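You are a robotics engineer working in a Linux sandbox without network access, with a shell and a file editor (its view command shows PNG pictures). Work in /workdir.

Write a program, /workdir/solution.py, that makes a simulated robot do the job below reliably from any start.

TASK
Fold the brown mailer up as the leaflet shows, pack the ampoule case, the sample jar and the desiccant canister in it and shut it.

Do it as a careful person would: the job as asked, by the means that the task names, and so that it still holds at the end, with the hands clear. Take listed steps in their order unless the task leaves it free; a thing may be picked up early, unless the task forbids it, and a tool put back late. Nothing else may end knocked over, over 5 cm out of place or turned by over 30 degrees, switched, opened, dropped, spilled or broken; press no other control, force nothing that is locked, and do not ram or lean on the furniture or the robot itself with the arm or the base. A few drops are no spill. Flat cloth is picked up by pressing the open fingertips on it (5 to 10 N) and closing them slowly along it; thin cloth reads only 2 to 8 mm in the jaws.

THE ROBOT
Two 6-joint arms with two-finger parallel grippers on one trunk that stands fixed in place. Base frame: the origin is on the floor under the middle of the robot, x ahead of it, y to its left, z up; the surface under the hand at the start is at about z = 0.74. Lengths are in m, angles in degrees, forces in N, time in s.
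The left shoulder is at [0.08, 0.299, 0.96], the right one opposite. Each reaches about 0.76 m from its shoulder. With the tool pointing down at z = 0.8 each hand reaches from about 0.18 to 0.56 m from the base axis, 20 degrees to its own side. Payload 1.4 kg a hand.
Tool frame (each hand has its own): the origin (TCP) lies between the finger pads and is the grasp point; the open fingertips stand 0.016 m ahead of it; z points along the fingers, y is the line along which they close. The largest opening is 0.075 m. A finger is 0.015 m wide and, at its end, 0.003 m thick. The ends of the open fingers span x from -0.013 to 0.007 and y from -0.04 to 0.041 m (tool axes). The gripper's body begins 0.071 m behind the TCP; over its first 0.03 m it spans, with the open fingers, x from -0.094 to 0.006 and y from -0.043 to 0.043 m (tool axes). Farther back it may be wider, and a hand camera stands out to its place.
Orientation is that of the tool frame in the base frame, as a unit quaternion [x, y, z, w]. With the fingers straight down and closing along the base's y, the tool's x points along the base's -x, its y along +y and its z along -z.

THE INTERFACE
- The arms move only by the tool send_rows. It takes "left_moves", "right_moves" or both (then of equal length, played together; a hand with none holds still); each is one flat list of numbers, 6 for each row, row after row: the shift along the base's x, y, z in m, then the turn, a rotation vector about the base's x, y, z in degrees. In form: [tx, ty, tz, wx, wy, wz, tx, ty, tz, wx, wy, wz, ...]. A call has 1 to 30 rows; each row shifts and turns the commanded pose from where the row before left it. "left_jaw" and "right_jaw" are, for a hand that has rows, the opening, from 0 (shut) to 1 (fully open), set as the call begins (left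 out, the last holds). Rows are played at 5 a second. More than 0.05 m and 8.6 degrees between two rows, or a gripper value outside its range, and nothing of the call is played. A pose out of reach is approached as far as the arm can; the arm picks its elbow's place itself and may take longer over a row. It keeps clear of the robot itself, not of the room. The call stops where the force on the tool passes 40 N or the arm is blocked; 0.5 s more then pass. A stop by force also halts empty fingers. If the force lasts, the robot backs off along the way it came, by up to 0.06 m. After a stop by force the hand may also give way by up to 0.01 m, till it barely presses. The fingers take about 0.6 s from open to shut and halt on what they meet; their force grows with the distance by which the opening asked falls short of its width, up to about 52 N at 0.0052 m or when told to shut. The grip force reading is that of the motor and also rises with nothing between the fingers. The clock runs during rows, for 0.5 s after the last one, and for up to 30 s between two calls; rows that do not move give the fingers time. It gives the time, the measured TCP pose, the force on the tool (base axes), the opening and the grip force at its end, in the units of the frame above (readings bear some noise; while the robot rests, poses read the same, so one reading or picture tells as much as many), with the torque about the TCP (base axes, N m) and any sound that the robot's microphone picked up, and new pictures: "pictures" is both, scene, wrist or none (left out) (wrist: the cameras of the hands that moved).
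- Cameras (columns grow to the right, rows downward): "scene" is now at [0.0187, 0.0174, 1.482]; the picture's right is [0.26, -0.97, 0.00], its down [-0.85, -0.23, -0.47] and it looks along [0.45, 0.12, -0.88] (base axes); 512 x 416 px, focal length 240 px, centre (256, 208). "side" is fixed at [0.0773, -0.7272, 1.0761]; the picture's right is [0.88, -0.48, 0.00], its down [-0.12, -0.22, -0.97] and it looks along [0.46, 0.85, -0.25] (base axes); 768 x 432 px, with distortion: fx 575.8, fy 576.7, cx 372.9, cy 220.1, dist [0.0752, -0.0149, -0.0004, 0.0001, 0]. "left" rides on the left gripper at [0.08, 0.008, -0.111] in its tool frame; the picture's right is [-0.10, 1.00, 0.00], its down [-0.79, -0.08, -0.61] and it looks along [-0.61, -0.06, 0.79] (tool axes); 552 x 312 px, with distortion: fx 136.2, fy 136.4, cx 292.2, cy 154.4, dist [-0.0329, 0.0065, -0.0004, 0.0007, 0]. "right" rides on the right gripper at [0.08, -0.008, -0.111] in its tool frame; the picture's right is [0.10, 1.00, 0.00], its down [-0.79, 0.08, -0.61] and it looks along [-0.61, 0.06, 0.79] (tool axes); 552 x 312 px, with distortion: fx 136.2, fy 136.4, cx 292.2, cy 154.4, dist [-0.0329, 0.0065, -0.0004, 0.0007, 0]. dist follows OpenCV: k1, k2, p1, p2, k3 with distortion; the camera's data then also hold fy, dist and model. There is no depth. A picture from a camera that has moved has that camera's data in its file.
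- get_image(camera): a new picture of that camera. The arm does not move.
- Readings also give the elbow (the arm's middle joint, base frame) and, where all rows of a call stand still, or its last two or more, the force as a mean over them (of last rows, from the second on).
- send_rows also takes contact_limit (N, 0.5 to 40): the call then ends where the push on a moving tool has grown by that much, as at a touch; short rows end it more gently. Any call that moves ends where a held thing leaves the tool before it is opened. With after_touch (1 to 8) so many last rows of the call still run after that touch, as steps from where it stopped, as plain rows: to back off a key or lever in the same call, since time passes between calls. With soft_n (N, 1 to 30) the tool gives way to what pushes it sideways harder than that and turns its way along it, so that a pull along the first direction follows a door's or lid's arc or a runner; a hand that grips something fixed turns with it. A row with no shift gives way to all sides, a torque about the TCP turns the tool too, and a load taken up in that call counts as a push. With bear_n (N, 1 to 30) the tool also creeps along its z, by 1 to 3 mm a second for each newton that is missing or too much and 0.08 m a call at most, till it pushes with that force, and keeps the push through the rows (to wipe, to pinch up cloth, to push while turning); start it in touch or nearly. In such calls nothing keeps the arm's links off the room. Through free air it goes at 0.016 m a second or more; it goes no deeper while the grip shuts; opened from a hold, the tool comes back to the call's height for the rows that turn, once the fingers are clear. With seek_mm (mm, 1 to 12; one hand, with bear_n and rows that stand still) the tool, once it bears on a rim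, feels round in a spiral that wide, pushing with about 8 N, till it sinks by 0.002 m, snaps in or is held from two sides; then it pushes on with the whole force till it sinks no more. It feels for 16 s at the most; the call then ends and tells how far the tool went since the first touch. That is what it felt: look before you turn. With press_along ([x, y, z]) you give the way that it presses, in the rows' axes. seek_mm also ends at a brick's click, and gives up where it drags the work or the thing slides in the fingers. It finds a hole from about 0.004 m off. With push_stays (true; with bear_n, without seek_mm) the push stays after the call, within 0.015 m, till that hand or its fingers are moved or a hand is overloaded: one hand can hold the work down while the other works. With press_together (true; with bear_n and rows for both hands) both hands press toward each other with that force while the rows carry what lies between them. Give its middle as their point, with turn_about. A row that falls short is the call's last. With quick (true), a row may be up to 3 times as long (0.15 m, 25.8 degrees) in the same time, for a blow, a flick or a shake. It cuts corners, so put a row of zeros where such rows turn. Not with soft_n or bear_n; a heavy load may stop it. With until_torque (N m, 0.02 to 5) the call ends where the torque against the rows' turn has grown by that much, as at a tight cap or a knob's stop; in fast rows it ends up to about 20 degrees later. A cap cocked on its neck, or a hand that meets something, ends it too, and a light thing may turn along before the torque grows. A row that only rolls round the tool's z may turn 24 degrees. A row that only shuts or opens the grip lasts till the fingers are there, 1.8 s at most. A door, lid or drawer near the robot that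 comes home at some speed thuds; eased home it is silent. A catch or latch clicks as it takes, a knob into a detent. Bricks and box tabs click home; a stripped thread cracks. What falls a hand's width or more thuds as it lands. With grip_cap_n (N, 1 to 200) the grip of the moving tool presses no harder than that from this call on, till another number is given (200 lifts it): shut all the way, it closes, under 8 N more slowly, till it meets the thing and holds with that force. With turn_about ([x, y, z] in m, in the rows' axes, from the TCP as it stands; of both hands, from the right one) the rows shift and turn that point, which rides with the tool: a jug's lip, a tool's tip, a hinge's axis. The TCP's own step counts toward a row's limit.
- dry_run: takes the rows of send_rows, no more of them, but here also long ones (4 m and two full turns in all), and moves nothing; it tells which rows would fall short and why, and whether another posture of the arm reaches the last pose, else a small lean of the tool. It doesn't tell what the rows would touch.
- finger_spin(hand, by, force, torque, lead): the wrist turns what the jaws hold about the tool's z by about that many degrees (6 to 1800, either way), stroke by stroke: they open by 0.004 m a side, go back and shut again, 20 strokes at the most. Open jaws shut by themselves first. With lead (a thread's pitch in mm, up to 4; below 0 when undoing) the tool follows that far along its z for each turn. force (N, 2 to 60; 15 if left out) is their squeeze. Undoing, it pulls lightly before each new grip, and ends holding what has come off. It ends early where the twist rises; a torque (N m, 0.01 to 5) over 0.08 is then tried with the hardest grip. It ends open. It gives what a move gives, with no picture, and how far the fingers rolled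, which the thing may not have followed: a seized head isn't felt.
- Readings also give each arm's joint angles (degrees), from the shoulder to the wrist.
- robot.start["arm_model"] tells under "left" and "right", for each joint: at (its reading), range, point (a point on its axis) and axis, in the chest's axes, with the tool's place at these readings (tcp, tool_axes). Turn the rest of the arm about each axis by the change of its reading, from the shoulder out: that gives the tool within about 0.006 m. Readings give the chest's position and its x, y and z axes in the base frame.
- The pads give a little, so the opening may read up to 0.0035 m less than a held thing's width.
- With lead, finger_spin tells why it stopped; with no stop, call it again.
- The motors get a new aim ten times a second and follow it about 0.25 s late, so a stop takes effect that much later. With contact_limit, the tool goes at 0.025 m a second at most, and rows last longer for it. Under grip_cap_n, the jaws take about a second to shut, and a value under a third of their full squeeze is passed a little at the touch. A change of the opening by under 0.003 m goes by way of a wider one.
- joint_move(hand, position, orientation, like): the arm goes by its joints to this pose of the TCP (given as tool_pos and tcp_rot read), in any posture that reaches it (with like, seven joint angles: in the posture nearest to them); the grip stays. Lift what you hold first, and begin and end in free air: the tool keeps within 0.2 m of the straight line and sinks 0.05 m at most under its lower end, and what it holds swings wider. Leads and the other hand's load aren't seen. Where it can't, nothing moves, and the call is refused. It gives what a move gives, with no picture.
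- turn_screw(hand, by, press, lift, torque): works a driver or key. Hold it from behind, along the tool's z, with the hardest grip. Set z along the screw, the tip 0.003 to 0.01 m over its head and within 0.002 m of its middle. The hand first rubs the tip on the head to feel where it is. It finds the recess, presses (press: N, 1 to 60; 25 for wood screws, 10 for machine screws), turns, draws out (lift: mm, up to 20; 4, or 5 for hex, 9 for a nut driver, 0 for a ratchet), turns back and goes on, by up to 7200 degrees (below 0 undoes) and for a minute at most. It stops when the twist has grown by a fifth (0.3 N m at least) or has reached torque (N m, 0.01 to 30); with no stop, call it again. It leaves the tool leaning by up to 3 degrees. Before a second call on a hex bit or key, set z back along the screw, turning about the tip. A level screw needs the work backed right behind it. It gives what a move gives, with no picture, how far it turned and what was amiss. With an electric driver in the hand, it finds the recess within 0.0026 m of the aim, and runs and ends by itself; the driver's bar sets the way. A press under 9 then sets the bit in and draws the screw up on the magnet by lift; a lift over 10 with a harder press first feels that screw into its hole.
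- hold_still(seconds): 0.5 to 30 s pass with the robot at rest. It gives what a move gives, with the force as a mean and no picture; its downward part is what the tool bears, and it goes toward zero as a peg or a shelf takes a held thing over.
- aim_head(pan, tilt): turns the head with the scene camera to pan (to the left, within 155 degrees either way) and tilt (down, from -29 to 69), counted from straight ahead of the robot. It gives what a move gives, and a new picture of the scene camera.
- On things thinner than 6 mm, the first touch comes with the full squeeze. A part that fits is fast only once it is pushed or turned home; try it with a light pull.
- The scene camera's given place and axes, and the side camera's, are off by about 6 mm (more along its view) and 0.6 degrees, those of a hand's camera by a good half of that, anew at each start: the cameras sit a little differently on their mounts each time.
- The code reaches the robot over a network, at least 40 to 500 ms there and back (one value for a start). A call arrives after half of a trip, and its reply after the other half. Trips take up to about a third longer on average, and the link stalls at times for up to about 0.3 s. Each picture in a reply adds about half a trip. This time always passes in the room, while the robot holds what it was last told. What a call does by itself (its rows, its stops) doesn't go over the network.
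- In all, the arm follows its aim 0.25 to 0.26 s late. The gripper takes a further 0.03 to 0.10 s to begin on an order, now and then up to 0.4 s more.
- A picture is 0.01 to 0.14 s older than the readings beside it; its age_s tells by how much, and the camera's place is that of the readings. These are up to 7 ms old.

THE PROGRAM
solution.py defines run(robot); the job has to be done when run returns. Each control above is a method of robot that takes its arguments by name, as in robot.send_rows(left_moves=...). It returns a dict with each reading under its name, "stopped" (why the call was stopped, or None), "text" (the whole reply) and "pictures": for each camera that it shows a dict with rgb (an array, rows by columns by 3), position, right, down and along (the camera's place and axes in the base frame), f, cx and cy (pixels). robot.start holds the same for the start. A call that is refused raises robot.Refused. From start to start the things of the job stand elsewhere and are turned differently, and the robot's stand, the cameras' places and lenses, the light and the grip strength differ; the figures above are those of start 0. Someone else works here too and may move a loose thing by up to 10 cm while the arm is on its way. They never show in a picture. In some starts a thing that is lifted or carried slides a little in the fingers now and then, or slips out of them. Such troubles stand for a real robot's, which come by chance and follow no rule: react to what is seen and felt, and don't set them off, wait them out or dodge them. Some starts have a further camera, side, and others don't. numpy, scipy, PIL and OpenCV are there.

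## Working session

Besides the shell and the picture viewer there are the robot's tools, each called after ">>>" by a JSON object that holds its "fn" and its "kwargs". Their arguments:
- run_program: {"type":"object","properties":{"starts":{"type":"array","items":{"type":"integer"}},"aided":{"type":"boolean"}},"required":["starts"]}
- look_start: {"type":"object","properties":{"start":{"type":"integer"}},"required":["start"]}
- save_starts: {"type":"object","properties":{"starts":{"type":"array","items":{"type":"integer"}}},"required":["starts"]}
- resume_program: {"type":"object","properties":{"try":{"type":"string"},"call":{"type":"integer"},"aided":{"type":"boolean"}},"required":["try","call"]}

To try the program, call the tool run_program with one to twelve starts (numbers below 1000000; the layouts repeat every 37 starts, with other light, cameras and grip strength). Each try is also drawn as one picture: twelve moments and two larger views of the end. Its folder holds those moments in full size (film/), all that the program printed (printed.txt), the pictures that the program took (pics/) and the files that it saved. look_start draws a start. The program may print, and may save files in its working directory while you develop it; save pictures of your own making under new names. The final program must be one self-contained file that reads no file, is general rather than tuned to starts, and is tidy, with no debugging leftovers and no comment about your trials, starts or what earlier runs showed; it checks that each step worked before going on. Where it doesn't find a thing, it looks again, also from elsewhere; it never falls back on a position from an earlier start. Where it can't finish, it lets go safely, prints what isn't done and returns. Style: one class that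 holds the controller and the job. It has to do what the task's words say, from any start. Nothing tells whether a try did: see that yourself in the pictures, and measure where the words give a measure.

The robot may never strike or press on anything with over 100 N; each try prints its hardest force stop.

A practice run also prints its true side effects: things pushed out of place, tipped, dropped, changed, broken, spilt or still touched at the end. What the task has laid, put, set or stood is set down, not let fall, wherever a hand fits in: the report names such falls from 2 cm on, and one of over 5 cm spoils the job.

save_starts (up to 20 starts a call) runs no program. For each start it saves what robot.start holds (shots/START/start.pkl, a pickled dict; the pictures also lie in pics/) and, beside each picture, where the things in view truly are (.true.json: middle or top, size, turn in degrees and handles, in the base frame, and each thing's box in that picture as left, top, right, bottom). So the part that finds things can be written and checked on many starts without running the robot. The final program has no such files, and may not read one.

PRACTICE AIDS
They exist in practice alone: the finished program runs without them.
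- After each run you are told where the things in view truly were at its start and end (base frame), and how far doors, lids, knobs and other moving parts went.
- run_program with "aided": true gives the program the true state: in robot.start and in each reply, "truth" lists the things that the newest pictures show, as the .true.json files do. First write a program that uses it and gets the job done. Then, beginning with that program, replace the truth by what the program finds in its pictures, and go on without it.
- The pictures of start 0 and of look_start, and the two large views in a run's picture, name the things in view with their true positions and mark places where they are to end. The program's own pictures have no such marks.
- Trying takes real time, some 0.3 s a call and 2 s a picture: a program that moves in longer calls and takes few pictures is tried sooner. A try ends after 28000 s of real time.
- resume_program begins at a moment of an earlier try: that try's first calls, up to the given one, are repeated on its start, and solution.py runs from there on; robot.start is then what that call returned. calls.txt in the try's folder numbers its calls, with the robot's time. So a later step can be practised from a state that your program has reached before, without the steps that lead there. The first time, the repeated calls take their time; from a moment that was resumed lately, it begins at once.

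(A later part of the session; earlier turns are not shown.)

>>> {"fn": "run_program", "kwargs": {"starts": [62,63,64,65,66,67,68,70,71,72,73,77], "aided": true}}

```text
start 62: the program ran to its end; ended at 1044 s after 385 calls; force stops 0; side effects: none; picture: runs/079_start62/film.png
truly, at the start (base frame, m): brown mailer middle [0.326, 0.147, 0.741], turned -94.0 degrees; ampoule case middle [0.49, -0.207, 0.749], turned -59.0 degrees; brown mailer inside top [0.33, 0.147, 0.743], turned -94.0 degrees; sample jar middle [0.481, 0.323, 0.752], turned 78.0 degrees; desiccant canister middle [0.476, 0.428, 0.748], turned 67.0 degrees; brown mailer right front ear middle [0.236, 0.04, 0.741], turned to -0.0 degrees (shut 90.0, open 0.0); brown mailer right outer wall middle [0.317, 0.025, 0.741], turned to -0.0 degrees (shut 90.0, open 0.0); brown mailer right wall top middle [0.314, -0.007, 0.741], turned to 0.0 degrees (shut 90.0, open 0.0); brown mailer right inner wall middle [0.312, -0.039, 0.741], turned to 0.0 degrees (shut 90.0, open 0.0); brown mailer right back ear middle [0.399, 0.028, 0.741], turned to 0.0 degrees (shut 90.0, open 0.0); brown mailer front wall middle [0.243, 0.154, 0.741], turned to 0.0 degrees (shut 90.0, open 0.0); brown mailer left outer wall middle [0.335, 0.27, 0.741], turned to -0.0 degrees (shut 90.0, open 0.0); brown mailer left front ear middle [0.253, 0.267, 0.741], turned to -0.0 degrees (shut 90.0, open 0.0); brown mailer left wall top middle [0.337, 0.302, 0.741], turned to 0.0 degrees (shut 90.0, open 0.0); brown mailer back wall middle [0.409, 0.141, 0.741], turned to -0.0 degrees (shut 90.0, open 0.0); brown mailer left inner wall middle [0.339, 0.334, 0.741], turned to 0.0 degrees (shut 90.0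, open 0.0)
truly, at the end (base frame, m): brown mailer middle [0.441, 0.051, 0.741], turned -92.0 degrees; ampoule case middle [0.443, 0.008, 0.752], turned -2.0 degrees; brown mailer inside top [0.445, 0.051, 0.743], turned -92.0 degrees; sample jar middle [0.463, 0.088, 0.755], turned 76.0 degrees; desiccant canister middle [0.424, 0.059, 0.751], turned 50.0 degrees; brown mailer left wall top middle [0.444, 0.141, 0.799], turned to 93.2 degrees (shut 90.0, open 0.0); brown mailer left front ear middle [0.414, 0.142, 0.769], turned to 89.5 degrees (shut 90.0, open 0.0); hose plug middle [0.39, -0.405, 0.747], turned -180.0 degrees; brown mailer left outer wall middle [0.444, 0.144, 0.771], turned to 89.5 degrees (shut 90.0, open 0.0); brown mailer left inner wall middle [0.444, 0.137, 0.771], turned to 86.1 degrees (shut 90.0, open 0.0); brown mailer left lid wing middle [0.451, 0.129, 0.776], turned to 98.6 degrees (shut 90.0, open 0.0); hose plug middle [0.345, -0.445, 0.747], turned -180.0 degrees; brown mailer left back ear middle [0.477, 0.139, 0.771], turned to 89.6 degrees (shut 90.0, open 0.0); hose plug middle [0.3, -0.49, 0.747], turned -180.0 degrees; brown mailer lid middle [0.447, 0.05, 0.797], turned to 97.4 degrees (shut 90.0, open 0.0); brown mailer front wall middle [0.387, 0.053, 0.77], turned to 89.9 degrees (shut 90.0, open 0.0)
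truly, parts that move: brown mailer right front ear turns from 90 (shut) to 0 (open) degrees: -0 at the start, -76.5 to 154.5 on the way, 89.5 at the end; brown mailer right outer wall turns from 90 (shut) to 0 (open) degrees: -0 at the start, -0 to 90.5 on the way, 89.6 at the end; brown mailer right wall top turns from 90 (shut) to 0 (open) degrees: 0 at the start, 0 to 99.3 on the way, 81.1 at the end; brown mailer right inner wall turns from 90 (shut) to 0 (open) degrees: 0 at the start, 0 to 110.4 on the way, 98.1 at the end; brown mailer right back ear turns from 90 (shut) to 0 (open) degrees: 0 at the start, -75.1 to 165.5 on the way, 89.5 at the end; brown mailer front wall turns from 90 (shut) to 0 (open) degrees: 0 at the start, 0 to 160.4 on the way, 89.9 at the end; brown mailer left outer wall turns from 90 (shut) to 0 (open) degrees: -0 at the start, -0 to 90.5 on the way, 89.5 at the end; brown mailer left front ear turns from 90 (shut) to 0 (open) degrees: -0 at the start, -76.5 to 159.9 on the way, 89.5 at the end
Setback with the front wall: stopped in row 4 (right hand): the arm was blocked; the commanded pose is now the measured one
The mailer is folded, packed and shut.

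start 63: the program ran to its end; ended at 887 s after 364 calls; force stops 0; side effects: none; picture: runs/079_start63/film.png
truly, at the start (base frame, m): brown mailer middle [0.444, 0.139, 0.741], turned 143.0 degrees; ampoule case middle [0.42, -0.238, 0.749], turned -62.0 degrees; brown mailer inside top [0.441, 0.136, 0.743], turned 143.0 degrees; sample jar middle [0.508, 0.315, 0.752], turned 3.0 degrees; desiccant canister middle [0.439, 0.413, 0.748], turned -29.0 degrees; brown mailer tuck flap middle [0.297, -0.054, 0.741], turned to -0.0 degrees (shut 90.0, open 0.0); brown mailer lid middle [0.344, 0.008, 0.741], turned to -0.0 degrees (shut 90.0, open 0.0); brown mailer right lid wing middle [0.262, 0.07, 0.741], turned to 0.0 degrees (shut 90.0, open 0.0); brown mailer right wall top middle [0.32, 0.232, 0.741], turned to 0.0 degrees (shut 90.0, open 0.0); brown mailer right inner wall middle [0.295, 0.252, 0.741], turned to 0.0 degrees (shut 90.0, open 0.0); brown mailer right outer wall middle [0.346, 0.213, 0.741], turned to -0.0 degrees (shut 90.0, open 0.0); brown mailer back wall middle [0.394, 0.073, 0.741], turned to -0.0 degrees (shut 90.0, open 0.0); brown mailer right back ear middle [0.304, 0.142, 0.741], turned to 0.0 degrees (shut 90.0, open 0.0); brown mailer left lid wing middle [0.426, -0.055, 0.741], turned to 0.0 degrees (shut 90.0, open 0.0); brown mailer right front ear middle [0.403, 0.273, 0.741], turned to -0.0 degrees (shut 90.0, open 0.0); brown mailer left back ear middle [0.485, 0.005, 0.741], turned to 0.0 degrees (shut 90.0, open 0.0)
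truly, at the end (base frame, m): brown mailer middle [0.442, 0.06, 0.741], turned -91.0 degrees; ampoule case middle [0.443, 0.019, 0.752], turned 0.0 degrees; brown mailer inside top [0.446, 0.06, 0.743], turned -91.0 degrees; sample jar middle [0.459, 0.096, 0.755], turned -1.0 degrees; desiccant canister middle [0.423, 0.069, 0.751], turned -15.0 degrees; brown mailer left wall top middle [0.443, 0.151, 0.799], turned to 93.1 degrees (shut 90.0, open 0.0); brown mailer left front ear middle [0.412, 0.151, 0.769], turned to 89.5 degrees (shut 90.0, open 0.0); brown mailer left outer wall middle [0.443, 0.154, 0.771], turned to 89.5 degrees (shut 90.0, open 0.0); brown mailer left inner wall middle [0.443, 0.147, 0.771], turned to 86.2 degrees (shut 90.0, open 0.0); brown mailer left lid wing middle [0.449, 0.139, 0.776], turned to 98.2 degrees (shut 90.0, open 0.0); brown mailer left back ear middle [0.475, 0.15, 0.771], turned to 89.5 degrees (shut 90.0, open 0.0); brown mailer lid middle [0.448, 0.06, 0.797], turned to 97.2 degrees (shut 90.0, open 0.0); hose plug middle [0.44, -0.455, 0.747], turned -180.0 degrees; brown mailer front wall middle [0.388, 0.061, 0.77], turned to 89.4 degrees (shut 90.0, open 0.0); brown mailer tuck flap middle [0.394, 0.061, 0.769], turned to 81.7 degrees (shut 90.0, open 0.0); hose plug middle [0.395, -0.495, 0.747], turned -180.0 degrees
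truly, parts that move: brown mailer tuck flap turns from 90 (shut) to 0 (open) degrees: -0 at the start, -1.8 to 116.5 on the way, 81.7 at the end; brown mailer lid turns from 90 (shut) to 0 (open) degrees: -0 at the start, -83.2 to 97.3 on the way, 97.2 at the end; brown mailer right lid wing turns from 90 (shut) to 0 (open) degrees: 0 at the start, 0 to 172 on the way, 98.3 at the end; brown mailer right wall top turns from 90 (shut) to 0 (open) degrees: 0 at the start, 0 to 99.5 on the way, 81 at the end; brown mailer right inner wall turns from 90 (shut) to 0 (open) degrees: 0 at the start, 0 to 111.2 on the way, 98.2 at the end; brown mailer right outer wall turns from 90 (shut) to 0 (open) degrees: -0 at the start, -0 to 90.5 on the way, 89.6 at the end; brown mailer back wall turns from 90 (shut) to 0 (open) degrees: -0 at the start, -1.4 to 160.5 on the way, 85.3 at the end; brown mailer right back ear turns from 90 (shut) to 0 (open) degrees: 0 at the start, -76.7 to 164.1 on the way, 89.4 at the end
The mailer is folded, packed and shut.

start 64: the program ran to its end; ended at 971 s after 393 calls; force stops 1, the hardest at 40 N; side effects: none; picture: runs/079_start64/film.png
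truly, at the start (base frame, m): brown mailer middle [0.475, 0.176, 0.741], turned -127.0 degrees; ampoule case middle [0.326, -0.146, 0.749], turned -103.0 degrees; brown mailer inside top [0.479, 0.174, 0.743], turned -127.0 degrees; sample jar middle [0.502, 0.399, 0.752], turned -130.0 degrees; desiccant canister middle [0.369, 0.455, 0.748], turned 80.0 degrees; brown mailer right inner wall middle [0.363, 0.027, 0.741], turned to 0.0 degrees (shut 90.0, open 0.0); brown mailer right wall top middle [0.382, 0.053, 0.741], turned to 0.0 degrees (shut 90.0, open 0.0); brown mailer right front ear middle [0.342, 0.135, 0.741], turned to -0.0 degrees (shut 90.0, open 0.0); brown mailer right outer wall middle [0.402, 0.079, 0.741], turned to -0.0 degrees (shut 90.0, open 0.0); brown mailer front wall middle [0.409, 0.226, 0.741], turned to 0.0 degrees (shut 90.0, open 0.0); brown mailer right back ear middle [0.472, 0.036, 0.741], turned to 0.0 degrees (shut 90.0, open 0.0); brown mailer left front ear middle [0.479, 0.316, 0.741], turned to -0.0 degrees (shut 90.0, open 0.0); brown mailer right lid wing middle [0.545, -0.006, 0.741], turned to 0.0 degrees (shut 90.0, open 0.0); brown mailer left outer wall middle [0.549, 0.274, 0.741], turned to -0.0 degrees (shut 90.0, open 0.0); brown mailer back wall middle [0.542, 0.126, 0.741], turned to -0.0 degrees (shut 90.0, open 0.0); brown mailer left wall top middle [0.569, 0.3, 0.741], turned to 0.0 degrees (shut 90.0, open 0.0)
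truly, at the end (base frame, m): brown mailer middle [0.441, 0.073, 0.741], turned -89.0 degrees; ampoule case middle [0.441, 0.033, 0.752], turned -179.0 degrees; brown mailer inside top [0.445, 0.073, 0.743], turned -89.0 degrees; sample jar middle [0.453, 0.11, 0.755], turned -140.0 degrees; desiccant canister middle [0.422, 0.081, 0.751], turned 57.0 degrees; brown mailer left wall top middle [0.439, 0.163, 0.8], turned to 81.3 degrees (shut 90.0, open 0.0); brown mailer left front ear middle [0.409, 0.162, 0.769], turned to 89.6 degrees (shut 90.0, open 0.0); brown mailer left outer wall middle [0.439, 0.166, 0.771], turned to 89.6 degrees (shut 90.0, open 0.0); hose plug middle [0.395, -0.395, 0.747], turned -180.0 degrees; brown mailer left inner wall middle [0.439, 0.159, 0.772], turned to 98.0 degrees (shut 90.0, open 0.0); hose plug middle [0.44, -0.355, 0.747], turned -180.0 degrees; brown mailer left lid wing middle [0.447, 0.152, 0.776], turned to 98.4 degrees (shut 90.0, open 0.0); hose plug middle [0.35, -0.44, 0.747], turned -180.0 degrees; brown mailer left back ear middle [0.472, 0.163, 0.771], turned to 89.7 degrees (shut 90.0, open 0.0); hose plug middle [0.305, -0.475, 0.747], turned -180.0 degrees; brown mailer lid middle [0.448, 0.073, 0.797], turned to 98.5 degrees (shut 90.0, open 0.0)
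truly, parts that move: brown mailer right inner wall turns from 90 (shut) to 0 (open) degrees: 0 at the start, 0 to 109.9 on the way, 96.4 at the end; brown mailer right wall top turns from 90 (shut) to 0 (open) degrees: 0 at the start, -0.1 to 99.5 on the way, 82.8 at the end; brown mailer right front ear turns from 90 (shut) to 0 (open) degrees: -0 at the start, -76.1 to 152.2 on the way, 89.5 at the end; brown mailer right outer wall turns from 90 (shut) to 0 (open) degrees: -0 at the start, -0 to 90.5 on the way, 89.5 at the end; brown mailer front wall turns from 90 (shut) to 0 (open) degrees: 0 at the start, 0 to 160.3 on the way, 90 at the end; brown mailer right back ear turns from 90 (shut) to 0 (open) degrees: 0 at the start, -73.7 to 163.6 on the way, 89.5 at the end; brown mailer left front ear turns from 90 (shut) to 0 (open) degrees: -0 at the start, -76.1 to 169.7 on the way, 89.6 at the end; brown mailer right lid wing turns from 90 (shut) to 0 (open) degrees: 0 at the start, -0.2 to 172 on the way, 98.5 at the end
Setback with the front wall: stopped in row 4 (right hand): the arm was blocked; the commanded pose is now the measured one
The mailer is folded, packed and shut.

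start 65: the program ran to its end; ended at 652 s after 281 calls; force stops 0; side effects: none; picture: runs/079_start65/film.png
truly, at the start (base frame, m): brown mailer middle [0.459, 0.116, 0.741], turned -104.0 degrees; ampoule case middle [0.385, -0.161, 0.749], turned 13.0 degrees; brown mailer inside top [0.463, 0.115, 0.743], turned -104.0 degrees; sample jar middle [0.663, 0.323, 0.752], turned -152.0 degrees; desiccant canister middle [0.599, 0.393, 0.748], turned 129.0 degrees; brown mailer right front ear middle [0.353, 0.025, 0.741], turned to -0.0 degrees (shut 90.0, open 0.0); brown mailer left front ear middle [0.406, 0.246, 0.741], turned to -0.0 degrees (shut 90.0, open 0.0); brown mailer front wall middle [0.378, 0.136, 0.741], turned to 0.0 degrees (shut 90.0, open 0.0); brown mailer right inner wall middle [0.415, -0.065, 0.741], turned to 0.0 degrees (shut 90.0, open 0.0); brown mailer right wall top middle [0.422, -0.034, 0.741], turned to 0.0 degrees (shut 90.0, open 0.0); brown mailer right outer wall middle [0.43, -0.003, 0.741], turned to -0.0 degrees (shut 90.0, open 0.0); brown mailer left outer wall middle [0.487, 0.235, 0.741], turned to -0.0 degrees (shut 90.0, open 0.0); brown mailer left wall top middle [0.495, 0.267, 0.741], turned to 0.0 degrees (shut 90.0, open 0.0); brown mailer left inner wall middle [0.503, 0.298, 0.741], turned to 0.0 degrees (shut 90.0, open 0.0); brown mailer right back ear middle [0.511, -0.013, 0.741], turned to 0.0 degrees (shut 90.0, open 0.0); brown mailer left back ear middle [0.565, 0.208, 0.741], turned to 0.0 degrees (shut 90.0, open 0.0)
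truly, at the end (base frame, m): brown mailer middle [0.368, -0.065, 0.78], turned -19.0 degrees; ampoule case middle [0.354, -0.352, 0.749], turned -10.0 degrees; brown mailer inside top [0.369, -0.062, 0.778], turned -19.0 degrees; sample jar middle [0.663, 0.323, 0.752], turned -152.0 degrees; desiccant canister middle [0.599, 0.393, 0.748], turned 129.0 degrees; brown mailer front wall middle [0.363, -0.082, 0.839], turned to 89.3 degrees (shut 90.0, open 0.0); brown mailer right front ear middle [0.453, -0.096, 0.821], turned to 89.5 degrees (shut 90.0, open 0.0); brown mailer left front ear middle [0.283, -0.037, 0.821], turned to 89.5 degrees (shut 90.0, open 0.0); brown mailer left lid wing middle [0.316, 0.097, 0.764], turned to -1.2 degrees (shut 90.0, open 0.0); brown mailer right inner wall middle [0.457, -0.073, 0.801], turned to 98.7 degrees (shut 90.0, open 0.0); brown mailer right wall top middle [0.467, -0.055, 0.821], turned to 80.5 degrees (shut 90.0, open 0.0); brown mailer right outer wall middle [0.463, -0.076, 0.8], turned to 89.6 degrees (shut 90.0, open 0.0); hose plug middle [0.445, -0.445, 0.747], turned -180.0 degrees; brown mailer tuck flap middle [0.438, 0.134, 0.747], turned to 0.0 degrees (shut 90.0, open 0.0); hose plug middle [0.49, -0.405, 0.747], turned -180.0 degrees; hose plug middle [0.4, -0.49, 0.747], turned -180.0 degrees
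truly, parts that move: brown mailer right front ear turns from 90 (shut) to 0 (open) degrees: -0 at the start, -73.6 to 152.7 on the way, 89.5 at the end; brown mailer left front ear turns from 90 (shut) to 0 (open) degrees: -0 at the start, -73.6 to 159.1 on the way, 89.5 at the end; brown mailer front wall turns from 90 (shut) to 0 (open) degrees: 0 at the start, 0 to 159.5 on the way, 89.3 at the end; brown mailer right inner wall turns from 90 (shut) to 0 (open) degrees: 0 at the start, 0 to 109.9 on the way, 98.7 at the end; brown mailer right wall top turns from 90 (shut) to 0 (open) degrees: 0 at the start, -0.1 to 99.3 on the way, 80.5 at the end; brown mailer right outer wall turns from 90 (shut) to 0 (open) degrees: -0 at the start, -0.5 to 90.4 on the way, 89.6 at the end; brown mailer left outer wall turns from 90 (shut) to 0 (open) degrees: -0 at the start, -0.2 to 54 on the way, 18.2 at the end; brown mailer left wall top turns from 90 (shut) to 0 (open) degrees: 0 at the start, -0.1 to 1.3 on the way, 1.3 at the end
Setback with locking the right side: stopped in row 2 (right hand): the held thing left the tool; the commanded pose is now the measured one
Setback with turning the mailer: the fingers did not meet the card
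Setback with turning the mailer: the fingers did not meet the card
Setback with turning the mailer: the mailer is not seen as expected
Setback with turning the mailer: the fingers did not meet the card
Setback with turning the mailer: the fingers did not meet the card
Setback with turning the mailer: the mailer is not seen as expected
Gave up: could not manage turning the mailer. Not done: folding in the ears and locking the sides, packing the things, folding the wings, shutting the lid.

start 66: the program ran to its end; ended at 1074 s after 416 calls; force stops 1, the hardest at 40 N; side effects: none; picture: runs/079_start66/film.png
truly, at the start (base frame, m): brown mailer middle [0.451, 0.133, 0.741], turned -36.0 degrees; ampoule case middle [0.339, -0.115, 0.749], turned 124.0 degrees; brown mailer inside top [0.454, 0.137, 0.743], turned -36.0 degrees; sample jar middle [0.391, 0.38, 0.752], turned -20.0 degrees; desiccant canister middle [0.633, 0.386, 0.748], turned -139.0 degrees; brown mailer left inner wall middle [0.3, 0.243, 0.741], turned to 0.0 degrees (shut 90.0, open 0.0); brown mailer left wall top middle [0.326, 0.224, 0.741], turned to 0.0 degrees (shut 90.0, open 0.0); brown mailer left outer wall middle [0.352, 0.205, 0.741], turned to -0.0 degrees (shut 90.0, open 0.0); brown mailer left back ear middle [0.407, 0.266, 0.741], turned to 0.0 degrees (shut 90.0, open 0.0); brown mailer left front ear middle [0.311, 0.134, 0.741], turned to -0.0 degrees (shut 90.0, open 0.0); brown mailer front wall middle [0.403, 0.066, 0.741], turned to 0.0 degrees (shut 90.0, open 0.0); brown mailer left lid wing middle [0.464, 0.328, 0.741], turned to 0.0 degrees (shut 90.0, open 0.0); brown mailer back wall middle [0.5, 0.201, 0.741], turned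 to -0.0 degrees (shut 90.0, open 0.0); brown mailer right front ear middle [0.496, 0.001, 0.741], turned to -0.0 degrees (shut 90.0, open 0.0); brown mailer lid middle [0.548, 0.267, 0.741], turned to -0.0 degrees (shut 90.0, open 0.0); brown mailer right outer wall middle [0.551, 0.062, 0.741], turned to -0.0 degrees (shut 90.0, open 0.0)
truly, at the end (base frame, m): brown mailer middle [0.444, 0.078, 0.741], turned -87.0 degrees; ampoule case middle [0.448, 0.036, 0.752], turned -178.0 degrees; brown mailer inside top [0.448, 0.078, 0.743], turned -87.0 degrees; sample jar middle [0.455, 0.115, 0.755], turned -28.0 degrees; desiccant canister middle [0.426, 0.084, 0.751], turned -172.0 degrees; brown mailer left wall top middle [0.44, 0.168, 0.799], turned to 92.9 degrees (shut 90.0, open 0.0); brown mailer left front ear middle [0.41, 0.166, 0.769], turned to 89.7 degrees (shut 90.0, open 0.0); brown mailer left outer wall middle [0.44, 0.171, 0.771], turned to 89.5 degrees (shut 90.0, open 0.0); brown mailer left inner wall middle [0.44, 0.164, 0.771], turned to 86.4 degrees (shut 90.0, open 0.0); brown mailer left lid wing middle [0.447, 0.157, 0.776], turned to 98.5 degrees (shut 90.0, open 0.0); hose plug middle [0.395, -0.395, 0.747], turned -180.0 degrees; hose plug middle [0.44, -0.355, 0.747], turned -180.0 degrees; brown mailer left back ear middle [0.473, 0.169, 0.771], turned to 89.7 degrees (shut 90.0, open 0.0); hose plug middle [0.35, -0.44, 0.747], turned -180.0 degrees; brown mailer lid middle [0.45, 0.078, 0.797], turned to 97.0 degrees (shut 90.0, open 0.0); hose plug middle [0.305, -0.475, 0.747], turned -180.0 degrees
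truly, parts that move: brown mailer left inner wall turns from 90 (shut) to 0 (open) degrees: 0 at the start, 0 to 110.9 on the way, 86.4 at the end; brown mailer left wall top turns from 90 (shut) to 0 (open) degrees: 0 at the start, 0 to 99.3 on the way, 92.9 at the end; brown mailer left outer wall turns from 90 (shut) to 0 (open) degrees: -0 at the start, -0 to 90.5 on the way, 89.5 at the end; brown mailer left back ear turns from 90 (shut) to 0 (open) degrees: 0 at the start, -74.9 to 159 on the way, 89.7 at the end; brown mailer left front ear turns from 90 (shut) to 0 (open) degrees: -0 at the start, -78.1 to 163.4 on the way, 89.7 at the end; brown mailer front wall turns from 90 (shut) to 0 (open) degrees: 0 at the start, 0 to 160.9 on the way, 89.9 at the end; brown mailer left lid wing turns from 90 (shut) to 0 (open) degrees: 0 at the start, 0 to 172 on the way, 98.5 at the end; brown mailer back wall turns from 90 (shut) to 0 (open) degrees: -0 at the start, -1 to 159.9 on the way, 85.5 at the end
Setback with laying out the blank: stopped in row 4 (right hand): the force on the tool passed its limit at 40 N (the readings are from after the stop); the commanded pose is now the measured one
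Setback with the left wing: the right hand slipped off what it should press
The mailer is folded, packed and shut.

start 67: the program ran to its end; ended at 922 s after 380 calls; force stops 1, the hardest at 40 N; side effects: none; picture: runs/079_start67/film.png
truly, at the start (base frame, m): brown mailer middle [0.415, 0.216, 0.741], turned -168.0 degrees; ampoule case middle [0.411, -0.136, 0.749], turned 147.0 degrees; brown mailer inside top [0.416, 0.212, 0.743], turned -168.0 degrees; sample jar middle [0.489, 0.408, 0.752], turned 35.0 degrees; desiccant canister middle [0.306, 0.37, 0.748], turned -133.0 degrees; brown mailer right lid wing middle [0.347, 0.034, 0.741], turned to 0.0 degrees (shut 90.0, open 0.0); brown mailer right back ear middle [0.32, 0.114, 0.741], turned to 0.0 degrees (shut 90.0, open 0.0); brown mailer right front ear middle [0.288, 0.274, 0.741], turned to -0.0 degrees (shut 90.0, open 0.0); brown mailer right inner wall middle [0.232, 0.179, 0.741], turned to -0.0 degrees (shut 90.0, open 0.0); brown mailer right wall top middle [0.264, 0.185, 0.741], turned to -0.0 degrees (shut 90.0, open 0.0); brown mailer lid middle [0.448, 0.055, 0.741], turned to -0.0 degrees (shut 90.0, open 0.0); brown mailer right outer wall middle [0.295, 0.192, 0.741], turned to -0.0 degrees (shut 90.0, open 0.0); brown mailer tuck flap middle [0.464, -0.021, 0.741], turned to -0.0 degrees (shut 90.0, open 0.0); brown mailer front wall middle [0.399, 0.297, 0.741], turned to 0.0 degrees (shut 90.0, open 0.0); brown mailer back wall middle [0.432, 0.135, 0.741], turned to -0.0 degrees (shut 90.0, open 0.0); brown mailer left front ear middle [0.51, 0.319, 0.741], turned to -0.0 degrees (shut 90.0, open 0.0)
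truly, at the end (base frame, m): brown mailer middle [0.439, 0.051, 0.741], turned -88.0 degrees; ampoule case middle [0.44, 0.013, 0.752], turned -179.0 degrees; brown mailer inside top [0.443, 0.051, 0.743], turned -88.0 degrees; sample jar middle [0.456, 0.088, 0.755], turned 56.0 degrees; desiccant canister middle [0.414, 0.056, 0.751], turned -146.0 degrees; brown mailer left wall top middle [0.437, 0.141, 0.799], turned to 92.8 degrees (shut 90.0, open 0.0); brown mailer left front ear middle [0.406, 0.14, 0.769], turned to 89.9 degrees (shut 90.0, open 0.0); brown mailer left outer wall middle [0.437, 0.145, 0.771], turned to 89.5 degrees (shut 90.0, open 0.0); brown mailer left inner wall middle [0.437, 0.138, 0.771], turned to 86.4 degrees (shut 90.0, open 0.0); brown mailer left lid wing middle [0.443, 0.131, 0.776], turned to 97.4 degrees (shut 90.0, open 0.0); brown mailer left back ear middle [0.469, 0.142, 0.771], turned to 89.8 degrees (shut 90.0, open 0.0); hose plug middle [0.44, -0.405, 0.747], turned -180.0 degrees; hose plug middle [0.395, -0.445, 0.747], turned -180.0 degrees; brown mailer lid middle [0.445, 0.051, 0.797], turned to 97.0 degrees (shut 90.0, open 0.0); hose plug middle [0.35, -0.49, 0.747], turned -180.0 degrees; brown mailer front wall middle [0.385, 0.05, 0.77], turned to 90.0 degrees (shut 90.0, open 0.0)
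truly, parts that move: brown mailer right lid wing turns from 90 (shut) to 0 (open) degrees: 0 at the start, 0 to 172 on the way, 98.4 at the end; brown mailer right back ear turns from 90 (shut) to 0 (open) degrees: 0 at the start, -70.9 to 164.5 on the way, 89.5 at the end; brown mailer right front ear turns from 90 (shut) to 0 (open) degrees: -0 at the start, -77.1 to 151.8 on the way, 89.5 at the end; brown mailer right inner wall turns from 90 (shut) to 0 (open) degrees: -0 at the start, -0 to 111.5 on the way, 98.2 at the end; brown mailer right wall top turns from 90 (shut) to 0 (open) degrees: -0 at the start, -0 to 99.5 on the way, 81 at the end; brown mailer lid turns from 90 (shut) to 0 (open) degrees: -0 at the start, -87.3 to 97.1 on the way, 97 at the end; brown mailer right outer wall turns from 90 (shut) to 0 (open) degrees: -0 at the start, -0 to 90.5 on the way, 89.6 at the end; brown mailer tuck flap turns from 90 (shut) to 0 (open) degrees: -0 at the start, -2.5 to 116.5 on the way, 81.9 at the end
The mailer is folded, packed and shut.

start 68: the program ran to its end; ended at 931 s after 387 calls; force stops 0; side effects: none; picture: runs/079_start68/film.png
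truly, at the start (base frame, m): brown mailer middle [0.365, 0.145, 0.741], turned -167.0 degrees; ampoule case middle [0.303, -0.232, 0.749], turned -13.0 degrees; brown mailer inside top [0.366, 0.141, 0.743], turned -167.0 degrees; sample jar middle [0.46, 0.448, 0.752], turned -136.0 degrees; desiccant canister middle [0.377, 0.325, 0.748], turned -98.0 degrees; brown mailer right lid wing middle [0.302, -0.039, 0.741], turned to 0.0 degrees (shut 90.0, open 0.0); brown mailer right back ear middle [0.272, 0.04, 0.741], turned to 0.0 degrees (shut 90.0, open 0.0); brown mailer right outer wall middle [0.245, 0.117, 0.741], turned to -0.0 degrees (shut 90.0, open 0.0); brown mailer right wall top middle [0.214, 0.11, 0.741], turned to -0.0 degrees (shut 90.0, open 0.0); brown mailer lid middle [0.402, -0.015, 0.741], turned to -0.0 degrees (shut 90.0, open 0.0); brown mailer back wall middle [0.384, 0.064, 0.741], turned to -0.0 degrees (shut 90.0, open 0.0); brown mailer right inner wall middle [0.183, 0.103, 0.741], turned to -0.0 degrees (shut 90.0, open 0.0); brown mailer front wall middle [0.346, 0.226, 0.741], turned to 0.0 degrees (shut 90.0, open 0.0); brown mailer tuck flap middle [0.419, -0.091, 0.741], turned to -0.0 degrees (shut 90.0, open 0.0); brown mailer left front ear middle [0.457, 0.25, 0.741], turned to -0.0 degrees (shut 90.0, open 0.0); brown mailer right front ear middle [0.236, 0.199, 0.741], turned to -0.0 degrees (shut 90.0, open 0.0)
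truly, at the end (base frame, m): brown mailer middle [0.431, 0.051, 0.741], turned -89.0 degrees; ampoule case middle [0.432, 0.01, 0.752], turned 1.0 degrees; brown mailer inside top [0.435, 0.051, 0.743], turned -89.0 degrees; sample jar middle [0.444, 0.085, 0.755], turned -125.0 degrees; desiccant canister middle [0.41, 0.057, 0.751], turned -100.0 degrees; brown mailer left wall top middle [0.429, 0.141, 0.799], turned to 92.9 degrees (shut 90.0, open 0.0); brown mailer left front ear middle [0.399, 0.14, 0.769], turned to 89.5 degrees (shut 90.0, open 0.0); hose plug middle [0.39, -0.405, 0.747], turned -180.0 degrees; brown mailer left outer wall middle [0.429, 0.145, 0.771], turned to 89.5 degrees (shut 90.0, open 0.0); brown mailer left inner wall middle [0.429, 0.137, 0.771], turned to 86.4 degrees (shut 90.0, open 0.0); brown mailer left lid wing middle [0.436, 0.13, 0.776], turned to 98.3 degrees (shut 90.0, open 0.0); hose plug middle [0.345, -0.445, 0.747], turned -180.0 degrees; brown mailer left back ear middle [0.462, 0.142, 0.771], turned to 89.7 degrees (shut 90.0, open 0.0); hose plug middle [0.3, -0.49, 0.747], turned -180.0 degrees; brown mailer lid middle [0.438, 0.051, 0.797], turned to 97.3 degrees (shut 90.0, open 0.0); brown mailer right wall top middle [0.434, -0.039, 0.799], turned to 91.2 degrees (shut 90.0, open 0.0)
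truly, parts that move: brown mailer right lid wing turns from 90 (shut) to 0 (open) degrees: 0 at the start, 0 to 172 on the way, 97.5 at the end; brown mailer right back ear turns from 90 (shut) to 0 (open) degrees: 0 at the start, -76.3 to 167.9 on the way, 89.7 at the end; brown mailer right outer wall turns from 90 (shut) to 0 (open) degrees: -0 at the start, -0 to 90.5 on the way, 89.5 at the end; brown mailer right wall top turns from 90 (shut) to 0 (open) degrees: -0 at the start, -0 to 99.3 on the way, 91.2 at the end; brown mailer lid turns from 90 (shut) to 0 (open) degrees: -0 at the start, -85.7 to 97.4 on the way, 97.3 at the end; brown mailer back wall turns from 90 (shut) to 0 (open) degrees: -0 at the start, -1.3 to 160.4 on the way, 85.2 at the end; brown mailer right inner wall turns from 90 (shut) to 0 (open) degrees: -0 at the start, -0 to 110.9 on the way, 88.1 at the end; brown mailer front wall turns from 90 (shut) to 0 (open) degrees: 0 at the start, 0 to 159.8 on the way, 89.6 at the end
Setback with the front wall: stopped in row 4 (right hand): the arm was blocked; the commanded pose is now the measured one
The mailer is folded, packed and shut.

start 70: the program ran to its end; ended at 962 s after 378 calls; force stops 0; side effects: none; picture: runs/079_start70/film.png
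truly, at the start (base frame, m): brown mailer middle [0.373, 0.139, 0.741], turned -68.0 degrees; ampoule case middle [0.367, -0.258, 0.749], turned 146.0 degrees; brown mailer inside top [0.376, 0.14, 0.743], turned -68.0 degrees; sample jar middle [0.676, 0.322, 0.752], turned -11.0 degrees; desiccant canister middle [0.395, 0.37, 0.748], turned 23.0 degrees; brown mailer right front ear middle [0.341, 0.002, 0.741], turned to -0.0 degrees (shut 90.0, open 0.0); brown mailer left outer wall middle [0.326, 0.252, 0.741], turned to -0.0 degrees (shut 90.0, open 0.0); brown mailer left wall top middle [0.314, 0.282, 0.741], turned to 0.0 degrees (shut 90.0, open 0.0); brown mailer front wall middle [0.296, 0.107, 0.741], turned to 0.0 degrees (shut 90.0, open 0.0); brown mailer left front ear middle [0.254, 0.212, 0.741], turned to -0.0 degrees (shut 90.0, open 0.0); brown mailer left inner wall middle [0.302, 0.311, 0.741], turned to 0.0 degrees (shut 90.0, open 0.0); brown mailer left back ear middle [0.405, 0.275, 0.741], turned to 0.0 degrees (shut 90.0, open 0.0); brown mailer right outer wall middle [0.419, 0.025, 0.741], turned to -0.0 degrees (shut 90.0, open 0.0); brown mailer right wall top middle [0.432, -0.005, 0.741], turned to 0.0 degrees (shut 90.0, open 0.0); brown mailer right inner wall middle [0.444, -0.034, 0.741], turned to 0.0 degrees (shut 90.0, open 0.0); brown mailer back wall middle [0.45, 0.17, 0.741], turned to -0.0 degrees (shut 90.0, open 0.0)
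truly, at the end (base frame, m): brown mailer middle [0.452, 0.056, 0.741], turned -88.0 degrees; ampoule case middle [0.455, 0.012, 0.752], turned -177.0 degrees; brown mailer inside top [0.456, 0.056, 0.743], turned -88.0 degrees; sample jar middle [0.469, 0.097, 0.755], turned -8.0 degrees; desiccant canister middle [0.431, 0.065, 0.751], turned 13.0 degrees; brown mailer left wall top middle [0.448, 0.146, 0.8], turned to 83.5 degrees (shut 90.0, open 0.0); brown mailer left front ear middle [0.417, 0.145, 0.77], turned to 89.5 degrees (shut 90.0, open 0.0); brown mailer left outer wall middle [0.448, 0.149, 0.771], turned to 89.5 degrees (shut 90.0, open 0.0); brown mailer left inner wall middle [0.448, 0.142, 0.772], turned to 95.7 degrees (shut 90.0, open 0.0); brown mailer left lid wing middle [0.457, 0.135, 0.776], turned to 98.5 degrees (shut 90.0, open 0.0); brown mailer left back ear middle [0.482, 0.147, 0.772], turned to 89.5 degrees (shut 90.0, open 0.0); hose plug middle [0.44, -0.455, 0.747], turned -180.0 degrees; brown mailer lid middle [0.459, 0.056, 0.797], turned to 98.7 degrees (shut 90.0, open 0.0); hose plug middle [0.395, -0.495, 0.747], turned -180.0 degrees; brown mailer front wall middle [0.397, 0.054, 0.77], turned to 88.6 degrees (shut 90.0, open 0.0); brown mailer tuck flap middle [0.404, 0.054, 0.769], turned to 80.0 degrees (shut 90.0, open 0.0)
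truly, parts that move: brown mailer right front ear turns from 90 (shut) to 0 (open) degrees: -0 at the start, -76.2 to 147.8 on the way, 89.5 at the end; brown mailer left outer wall turns from 90 (shut) to 0 (open) degrees: -0 at the start, -0 to 90.5 on the way, 89.5 at the end; brown mailer left wall top turns from 90 (shut) to 0 (open) degrees: 0 at the start, -0.2 to 99.4 on the way, 83.5 at the end; brown mailer front wall turns from 90 (shut) to 0 (open) degrees: 0 at the start, 0 to 160.3 on the way, 88.6 at the end; brown mailer left front ear turns from 90 (shut) to 0 (open) degrees: -0 at the start, -76.2 to 168.7 on the way, 89.5 at the end; brown mailer left inner wall turns from 90 (shut) to 0 (open) degrees: 0 at the start, -0.1 to 105.8 on the way, 95.7 at the end; brown mailer left back ear turns from 90 (shut) to 0 (open) degrees: 0 at the start, -76.7 to 154.3 on the way, 89.5 at the end; brown mailer right outer wall turns from 90 (shut) to 0 (open) degrees: -0 at the start, -0 to 90.5 on the way, 89.5 at the end
The mailer is folded, packed and shut.

start 71: the program ran to its end; ended at 964 s after 378 calls; force stops 0; side effects: none; picture: runs/079_start71/film.png
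truly, at the start (base frame, m): brown mailer middle [0.332, 0.165, 0.741], turned -83.0 degrees; ampoule case middle [0.403, -0.114, 0.749], turned -49.0 degrees; brown mailer inside top [0.336, 0.166, 0.743], turned -83.0 degrees; sample jar middle [0.537, 0.454, 0.752], turned 49.0 degrees; desiccant canister middle [0.498, 0.381, 0.748], turned 180.0 degrees; brown mailer right front ear middle [0.265, 0.043, 0.741], turned to -0.0 degrees (shut 90.0, open 0.0); brown mailer right outer wall middle [0.347, 0.043, 0.741], turned to -0.0 degrees (shut 90.0, open 0.0); brown mailer right wall top middle [0.351, 0.011, 0.741], turned to 0.0 degrees (shut 90.0, open 0.0); brown mailer right inner wall middle [0.354, -0.02, 0.741], turned to 0.0 degrees (shut 90.0, open 0.0); brown mailer front wall middle [0.25, 0.155, 0.741], turned to -0.0 degrees (shut 90.0, open 0.0); brown mailer right back ear middle [0.427, 0.062, 0.741], turned to 0.0 degrees (shut 90.0, open 0.0); brown mailer left front ear middle [0.237, 0.268, 0.741], turned to -0.0 degrees (shut 90.0, open 0.0); brown mailer left outer wall middle [0.317, 0.287, 0.741], turned to -0.0 degrees (shut 90.0, open 0.0); brown mailer left wall top middle [0.314, 0.319, 0.741], turned to 0.0 degrees (shut 90.0, open 0.0); brown mailer left inner wall middle [0.31, 0.35, 0.741], turned to 0.0 degrees (shut 90.0, open 0.0); brown mailer back wall middle [0.415, 0.175, 0.741], turned to -0.0 degrees (shut 90.0, open 0.0)
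truly, at the end (base frame, m): brown mailer middle [0.429, 0.054, 0.741], turned -89.0 degrees; ampoule case middle [0.434, 0.011, 0.752], turned 2.0 degrees; brown mailer inside top [0.433, 0.054, 0.743], turned -89.0 degrees; sample jar middle [0.443, 0.088, 0.755], turned 65.0 degrees; desiccant canister middle [0.408, 0.063, 0.751], turned 173.0 degrees; brown mailer left wall top middle [0.427, 0.144, 0.799], turned to 92.8 degrees (shut 90.0, open 0.0); brown mailer left front ear middle [0.396, 0.143, 0.769], turned to 89.5 degrees (shut 90.0, open 0.0); brown mailer left outer wall middle [0.427, 0.147, 0.771], turned to 89.5 degrees (shut 90.0, open 0.0); brown mailer left inner wall middle [0.427, 0.14, 0.771], turned to 86.5 degrees (shut 90.0, open 0.0); brown mailer left lid wing middle [0.434, 0.133, 0.776], turned to 98.3 degrees (shut 90.0, open 0.0); hose plug middle [0.44, -0.405, 0.747], turned -180.0 degrees; brown mailer left back ear middle [0.46, 0.145, 0.771], turned to 89.6 degrees (shut 90.0, open 0.0); hose plug middle [0.395, -0.445, 0.747], turned -180.0 degrees; hose plug middle [0.35, -0.49, 0.747], turned -180.0 degrees; brown mailer lid middle [0.435, 0.054, 0.797], turned to 97.4 degrees (shut 90.0, open 0.0); brown mailer front wall middle [0.375, 0.053, 0.77], turned to 89.6 degrees (shut 90.0, open 0.0)
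truly, parts that move: brown mailer right front ear turns from 90 (shut) to 0 (open) degrees: -0 at the start, -75.8 to 154.9 on the way, 89.5 at the end; brown mailer right outer wall turns from 90 (shut) to 0 (open) degrees: -0 at the start, -0 to 90.5 on the way, 89.6 at the end; brown mailer right wall top turns from 90 (shut) to 0 (open) degrees: 0 at the start, 0 to 99.4 on the way, 81.6 at the end; brown mailer right inner wall turns from 90 (shut) to 0 (open) degrees: 0 at the start, 0 to 110.6 on the way, 97.6 at the end; brown mailer front wall turns from 90 (shut) to 0 (open) degrees: -0 at the start, -0 to 160.2 on the way, 89.6 at the end; brown mailer right back ear turns from 90 (shut) to 0 (open) degrees: 0 at the start, -76.1 to 161 on the way, 89.4 at the end; brown mailer left front ear turns from 90 (shut) to 0 (open) degrees: -0 at the start, -75.8 to 161.5 on the way, 89.5 at the end; brown mailer left outer wall turns from 90 (shut) to 0 (open) degrees: -0 at the start, -0 to 90.5 on the way, 89.5 at the end
Setback with shutting the lid: the mailer is not seen as expected
The mailer is folded, packed and shut.

start 72: the program ran to its end; ended at 1012 s after 405 calls; force stops 1, the hardest at 40 N; side effects: none; picture: runs/079_start72/film.png
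truly, at the start (base frame, m): brown mailer middle [0.28, 0.069, 0.741], turned -74.0 degrees; ampoule case middle [0.251, -0.203, 0.749], turned 15.0 degrees; brown mailer inside top [0.284, 0.07, 0.743], turned -74.0 degrees; sample jar middle [0.439, 0.311, 0.752], turned 29.0 degrees; desiccant canister middle [0.316, 0.361, 0.748], turned 140.0 degrees; brown mailer right outer wall middle [0.314, -0.049, 0.741], turned to -0.0 degrees (shut 90.0, open 0.0); brown mailer right front ear middle [0.233, -0.063, 0.741], turned to -0.0 degrees (shut 90.0, open 0.0); brown mailer front wall middle [0.2, 0.046, 0.741], turned to 0.0 degrees (shut 90.0, open 0.0); brown mailer right wall top middle [0.323, -0.08, 0.741], turned to 0.0 degrees (shut 90.0, open 0.0); brown mailer right back ear middle [0.39, -0.018, 0.741], turned to 0.0 degrees (shut 90.0, open 0.0); brown mailer right inner wall middle [0.332, -0.11, 0.741], turned to 0.0 degrees (shut 90.0, open 0.0); brown mailer back wall middle [0.36, 0.092, 0.741], turned to -0.0 degrees (shut 90.0, open 0.0); brown mailer left inner wall middle [0.228, 0.248, 0.741], turned to 0.0 degrees (shut 90.0, open 0.0); brown mailer left wall top middle [0.237, 0.218, 0.741], turned to 0.0 degrees (shut 90.0, open 0.0); brown mailer left back ear middle [0.327, 0.201, 0.741], turned to 0.0 degrees (shut 90.0, open 0.0); brown mailer left outer wall middle [0.246, 0.187, 0.741], turned to -0.0 degrees (shut 90.0, open 0.0)
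truly, at the end (base frame, m): brown mailer middle [0.425, 0.021, 0.741], turned -89.0 degrees; ampoule case middle [0.428, -0.019, 0.752], turned 0.0 degrees; brown mailer inside top [0.429, 0.021, 0.743], turned -89.0 degrees; sample jar middle [0.441, 0.059, 0.755], turned 32.0 degrees; desiccant canister middle [0.405, 0.031, 0.751], turned 127.0 degrees; brown mailer left wall top middle [0.424, 0.112, 0.799], turned to 93.0 degrees (shut 90.0, open 0.0); hose plug middle [0.34, -0.405, 0.747], turned -180.0 degrees; hose plug middle [0.295, -0.445, 0.747], turned -180.0 degrees; brown mailer left front ear middle [0.393, 0.111, 0.77], turned to 89.5 degrees (shut 90.0, open 0.0); brown mailer left outer wall middle [0.424, 0.115, 0.771], turned to 89.5 degrees (shut 90.0, open 0.0); brown mailer left inner wall middle [0.424, 0.108, 0.771], turned to 86.3 degrees (shut 90.0, open 0.0); brown mailer left lid wing middle [0.43, 0.1, 0.776], turned to 98.6 degrees (shut 90.0, open 0.0); brown mailer right wall top middle [0.426, -0.069, 0.8], turned to 80.6 degrees (shut 90.0, open 0.0); brown mailer left back ear middle [0.456, 0.112, 0.771], turned to 89.6 degrees (shut 90.0, open 0.0); hose plug middle [0.25, -0.49, 0.747], turned -180.0 degrees; brown mailer right front ear middle [0.395, -0.069, 0.77], turned to 89.5 degrees (shut 90.0, open 0.0)
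truly, parts that move: brown mailer right outer wall turns from 90 (shut) to 0 (open) degrees: -0 at the start, -0.4 to 90.5 on the way, 89.6 at the end; brown mailer right front ear turns from 90 (shut) to 0 (open) degrees: -0 at the start, -75.2 to 156.3 on the way, 89.5 at the end; brown mailer front wall turns from 90 (shut) to 0 (open) degrees: 0 at the start, 0 to 160 on the way, 88.9 at the end; brown mailer right wall top turns from 90 (shut) to 0 (open) degrees: 0 at the start, -3.3 to 99.4 on the way, 80.6 at the end; brown mailer right back ear turns from 90 (shut) to 0 (open) degrees: 0 at the start, -75.8 to 167.2 on the way, 89.8 at the end; brown mailer right inner wall turns from 90 (shut) to 0 (open) degrees: 0 at the start, -1.5 to 103.5 on the way, 98.6 at the end; brown mailer back wall turns from 90 (shut) to 0 (open) degrees: -0 at the start, -1.7 to 160.2 on the way, 85.3 at the end; brown mailer left inner wall turns from 90 (shut) to 0 (open) degrees: 0 at the start, -0.1 to 106.8 on the way, 86.3 at the end
The mailer is folded, packed and shut.

start 73: the program ran to its end; ended at 894 s after 382 calls; force stops 0; side effects: none; picture: runs/079_start73/film.png
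truly, at the start (base frame, m): brown mailer middle [0.416, 0.098, 0.741], turned -179.0 degrees; ampoule case middle [0.468, -0.249, 0.749], turned -117.0 degrees; brown mailer inside top [0.416, 0.094, 0.743], turned -179.0 degrees; sample jar middle [0.409, 0.336, 0.752], turned 157.0 degrees; desiccant canister middle [0.53, 0.244, 0.748], turned 15.0 degrees; brown mailer right front ear middle [0.301, 0.178, 0.741], turned to -0.0 degrees (shut 90.0, open 0.0); brown mailer front wall middle [0.415, 0.18, 0.741], turned to 0.0 degrees (shut 90.0, open 0.0); brown mailer right lid wing middle [0.314, -0.068, 0.741], turned to 0.0 degrees (shut 90.0, open 0.0); brown mailer right back ear middle [0.303, 0.015, 0.741], turned to 0.0 degrees (shut 90.0, open 0.0); brown mailer right outer wall middle [0.293, 0.097, 0.741], turned to -0.0 degrees (shut 90.0, open 0.0); brown mailer right wall top middle [0.261, 0.096, 0.741], turned to -0.0 degrees (shut 90.0, open 0.0); brown mailer lid middle [0.417, -0.067, 0.741], turned to -0.0 degrees (shut 90.0, open 0.0); brown mailer right inner wall middle [0.229, 0.096, 0.741], turned to -0.0 degrees (shut 90.0, open 0.0); brown mailer tuck flap middle [0.418, -0.144, 0.741], turned to -0.0 degrees (shut 90.0, open 0.0); brown mailer back wall middle [0.416, 0.015, 0.741], turned to -0.0 degrees (shut 90.0, open 0.0); brown mailer left front ear middle [0.528, 0.18, 0.741], turned to -0.0 degrees (shut 90.0, open 0.0)
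truly, at the end (base frame, m): brown mailer middle [0.45, 0.063, 0.741], turned -90.0 degrees; ampoule case middle [0.448, 0.023, 0.752], turned 179.0 degrees; brown mailer inside top [0.454, 0.063, 0.743], turned -90.0 degrees; sample jar middle [0.47, 0.1, 0.755], turned 150.0 degrees; desiccant canister middle [0.43, 0.073, 0.751], turned 23.0 degrees; brown mailer left wall top middle [0.45, 0.153, 0.8], turned to 85.9 degrees (shut 90.0, open 0.0); brown mailer left front ear middle [0.42, 0.153, 0.769], turned to 89.5 degrees (shut 90.0, open 0.0); brown mailer left outer wall middle [0.451, 0.156, 0.771], turned to 89.5 degrees (shut 90.0, open 0.0); brown mailer left inner wall middle [0.45, 0.149, 0.772], turned to 93.3 degrees (shut 90.0, open 0.0); brown mailer left lid wing middle [0.458, 0.142, 0.776], turned to 98.2 degrees (shut 90.0, open 0.0); hose plug middle [0.44, -0.405, 0.747], turned -180.0 degrees; brown mailer left back ear middle [0.484, 0.153, 0.771], turned to 89.6 degrees (shut 90.0, open 0.0); hose plug middle [0.395, -0.445, 0.747], turned -180.0 degrees; brown mailer lid middle [0.458, 0.063, 0.797], turned to 98.4 degrees (shut 90.0, open 0.0); hose plug middle [0.35, -0.49, 0.747], turned -180.0 degrees; brown mailer front wall middle [0.396, 0.063, 0.77], turned to 89.9 degrees (shut 90.0, open 0.0)
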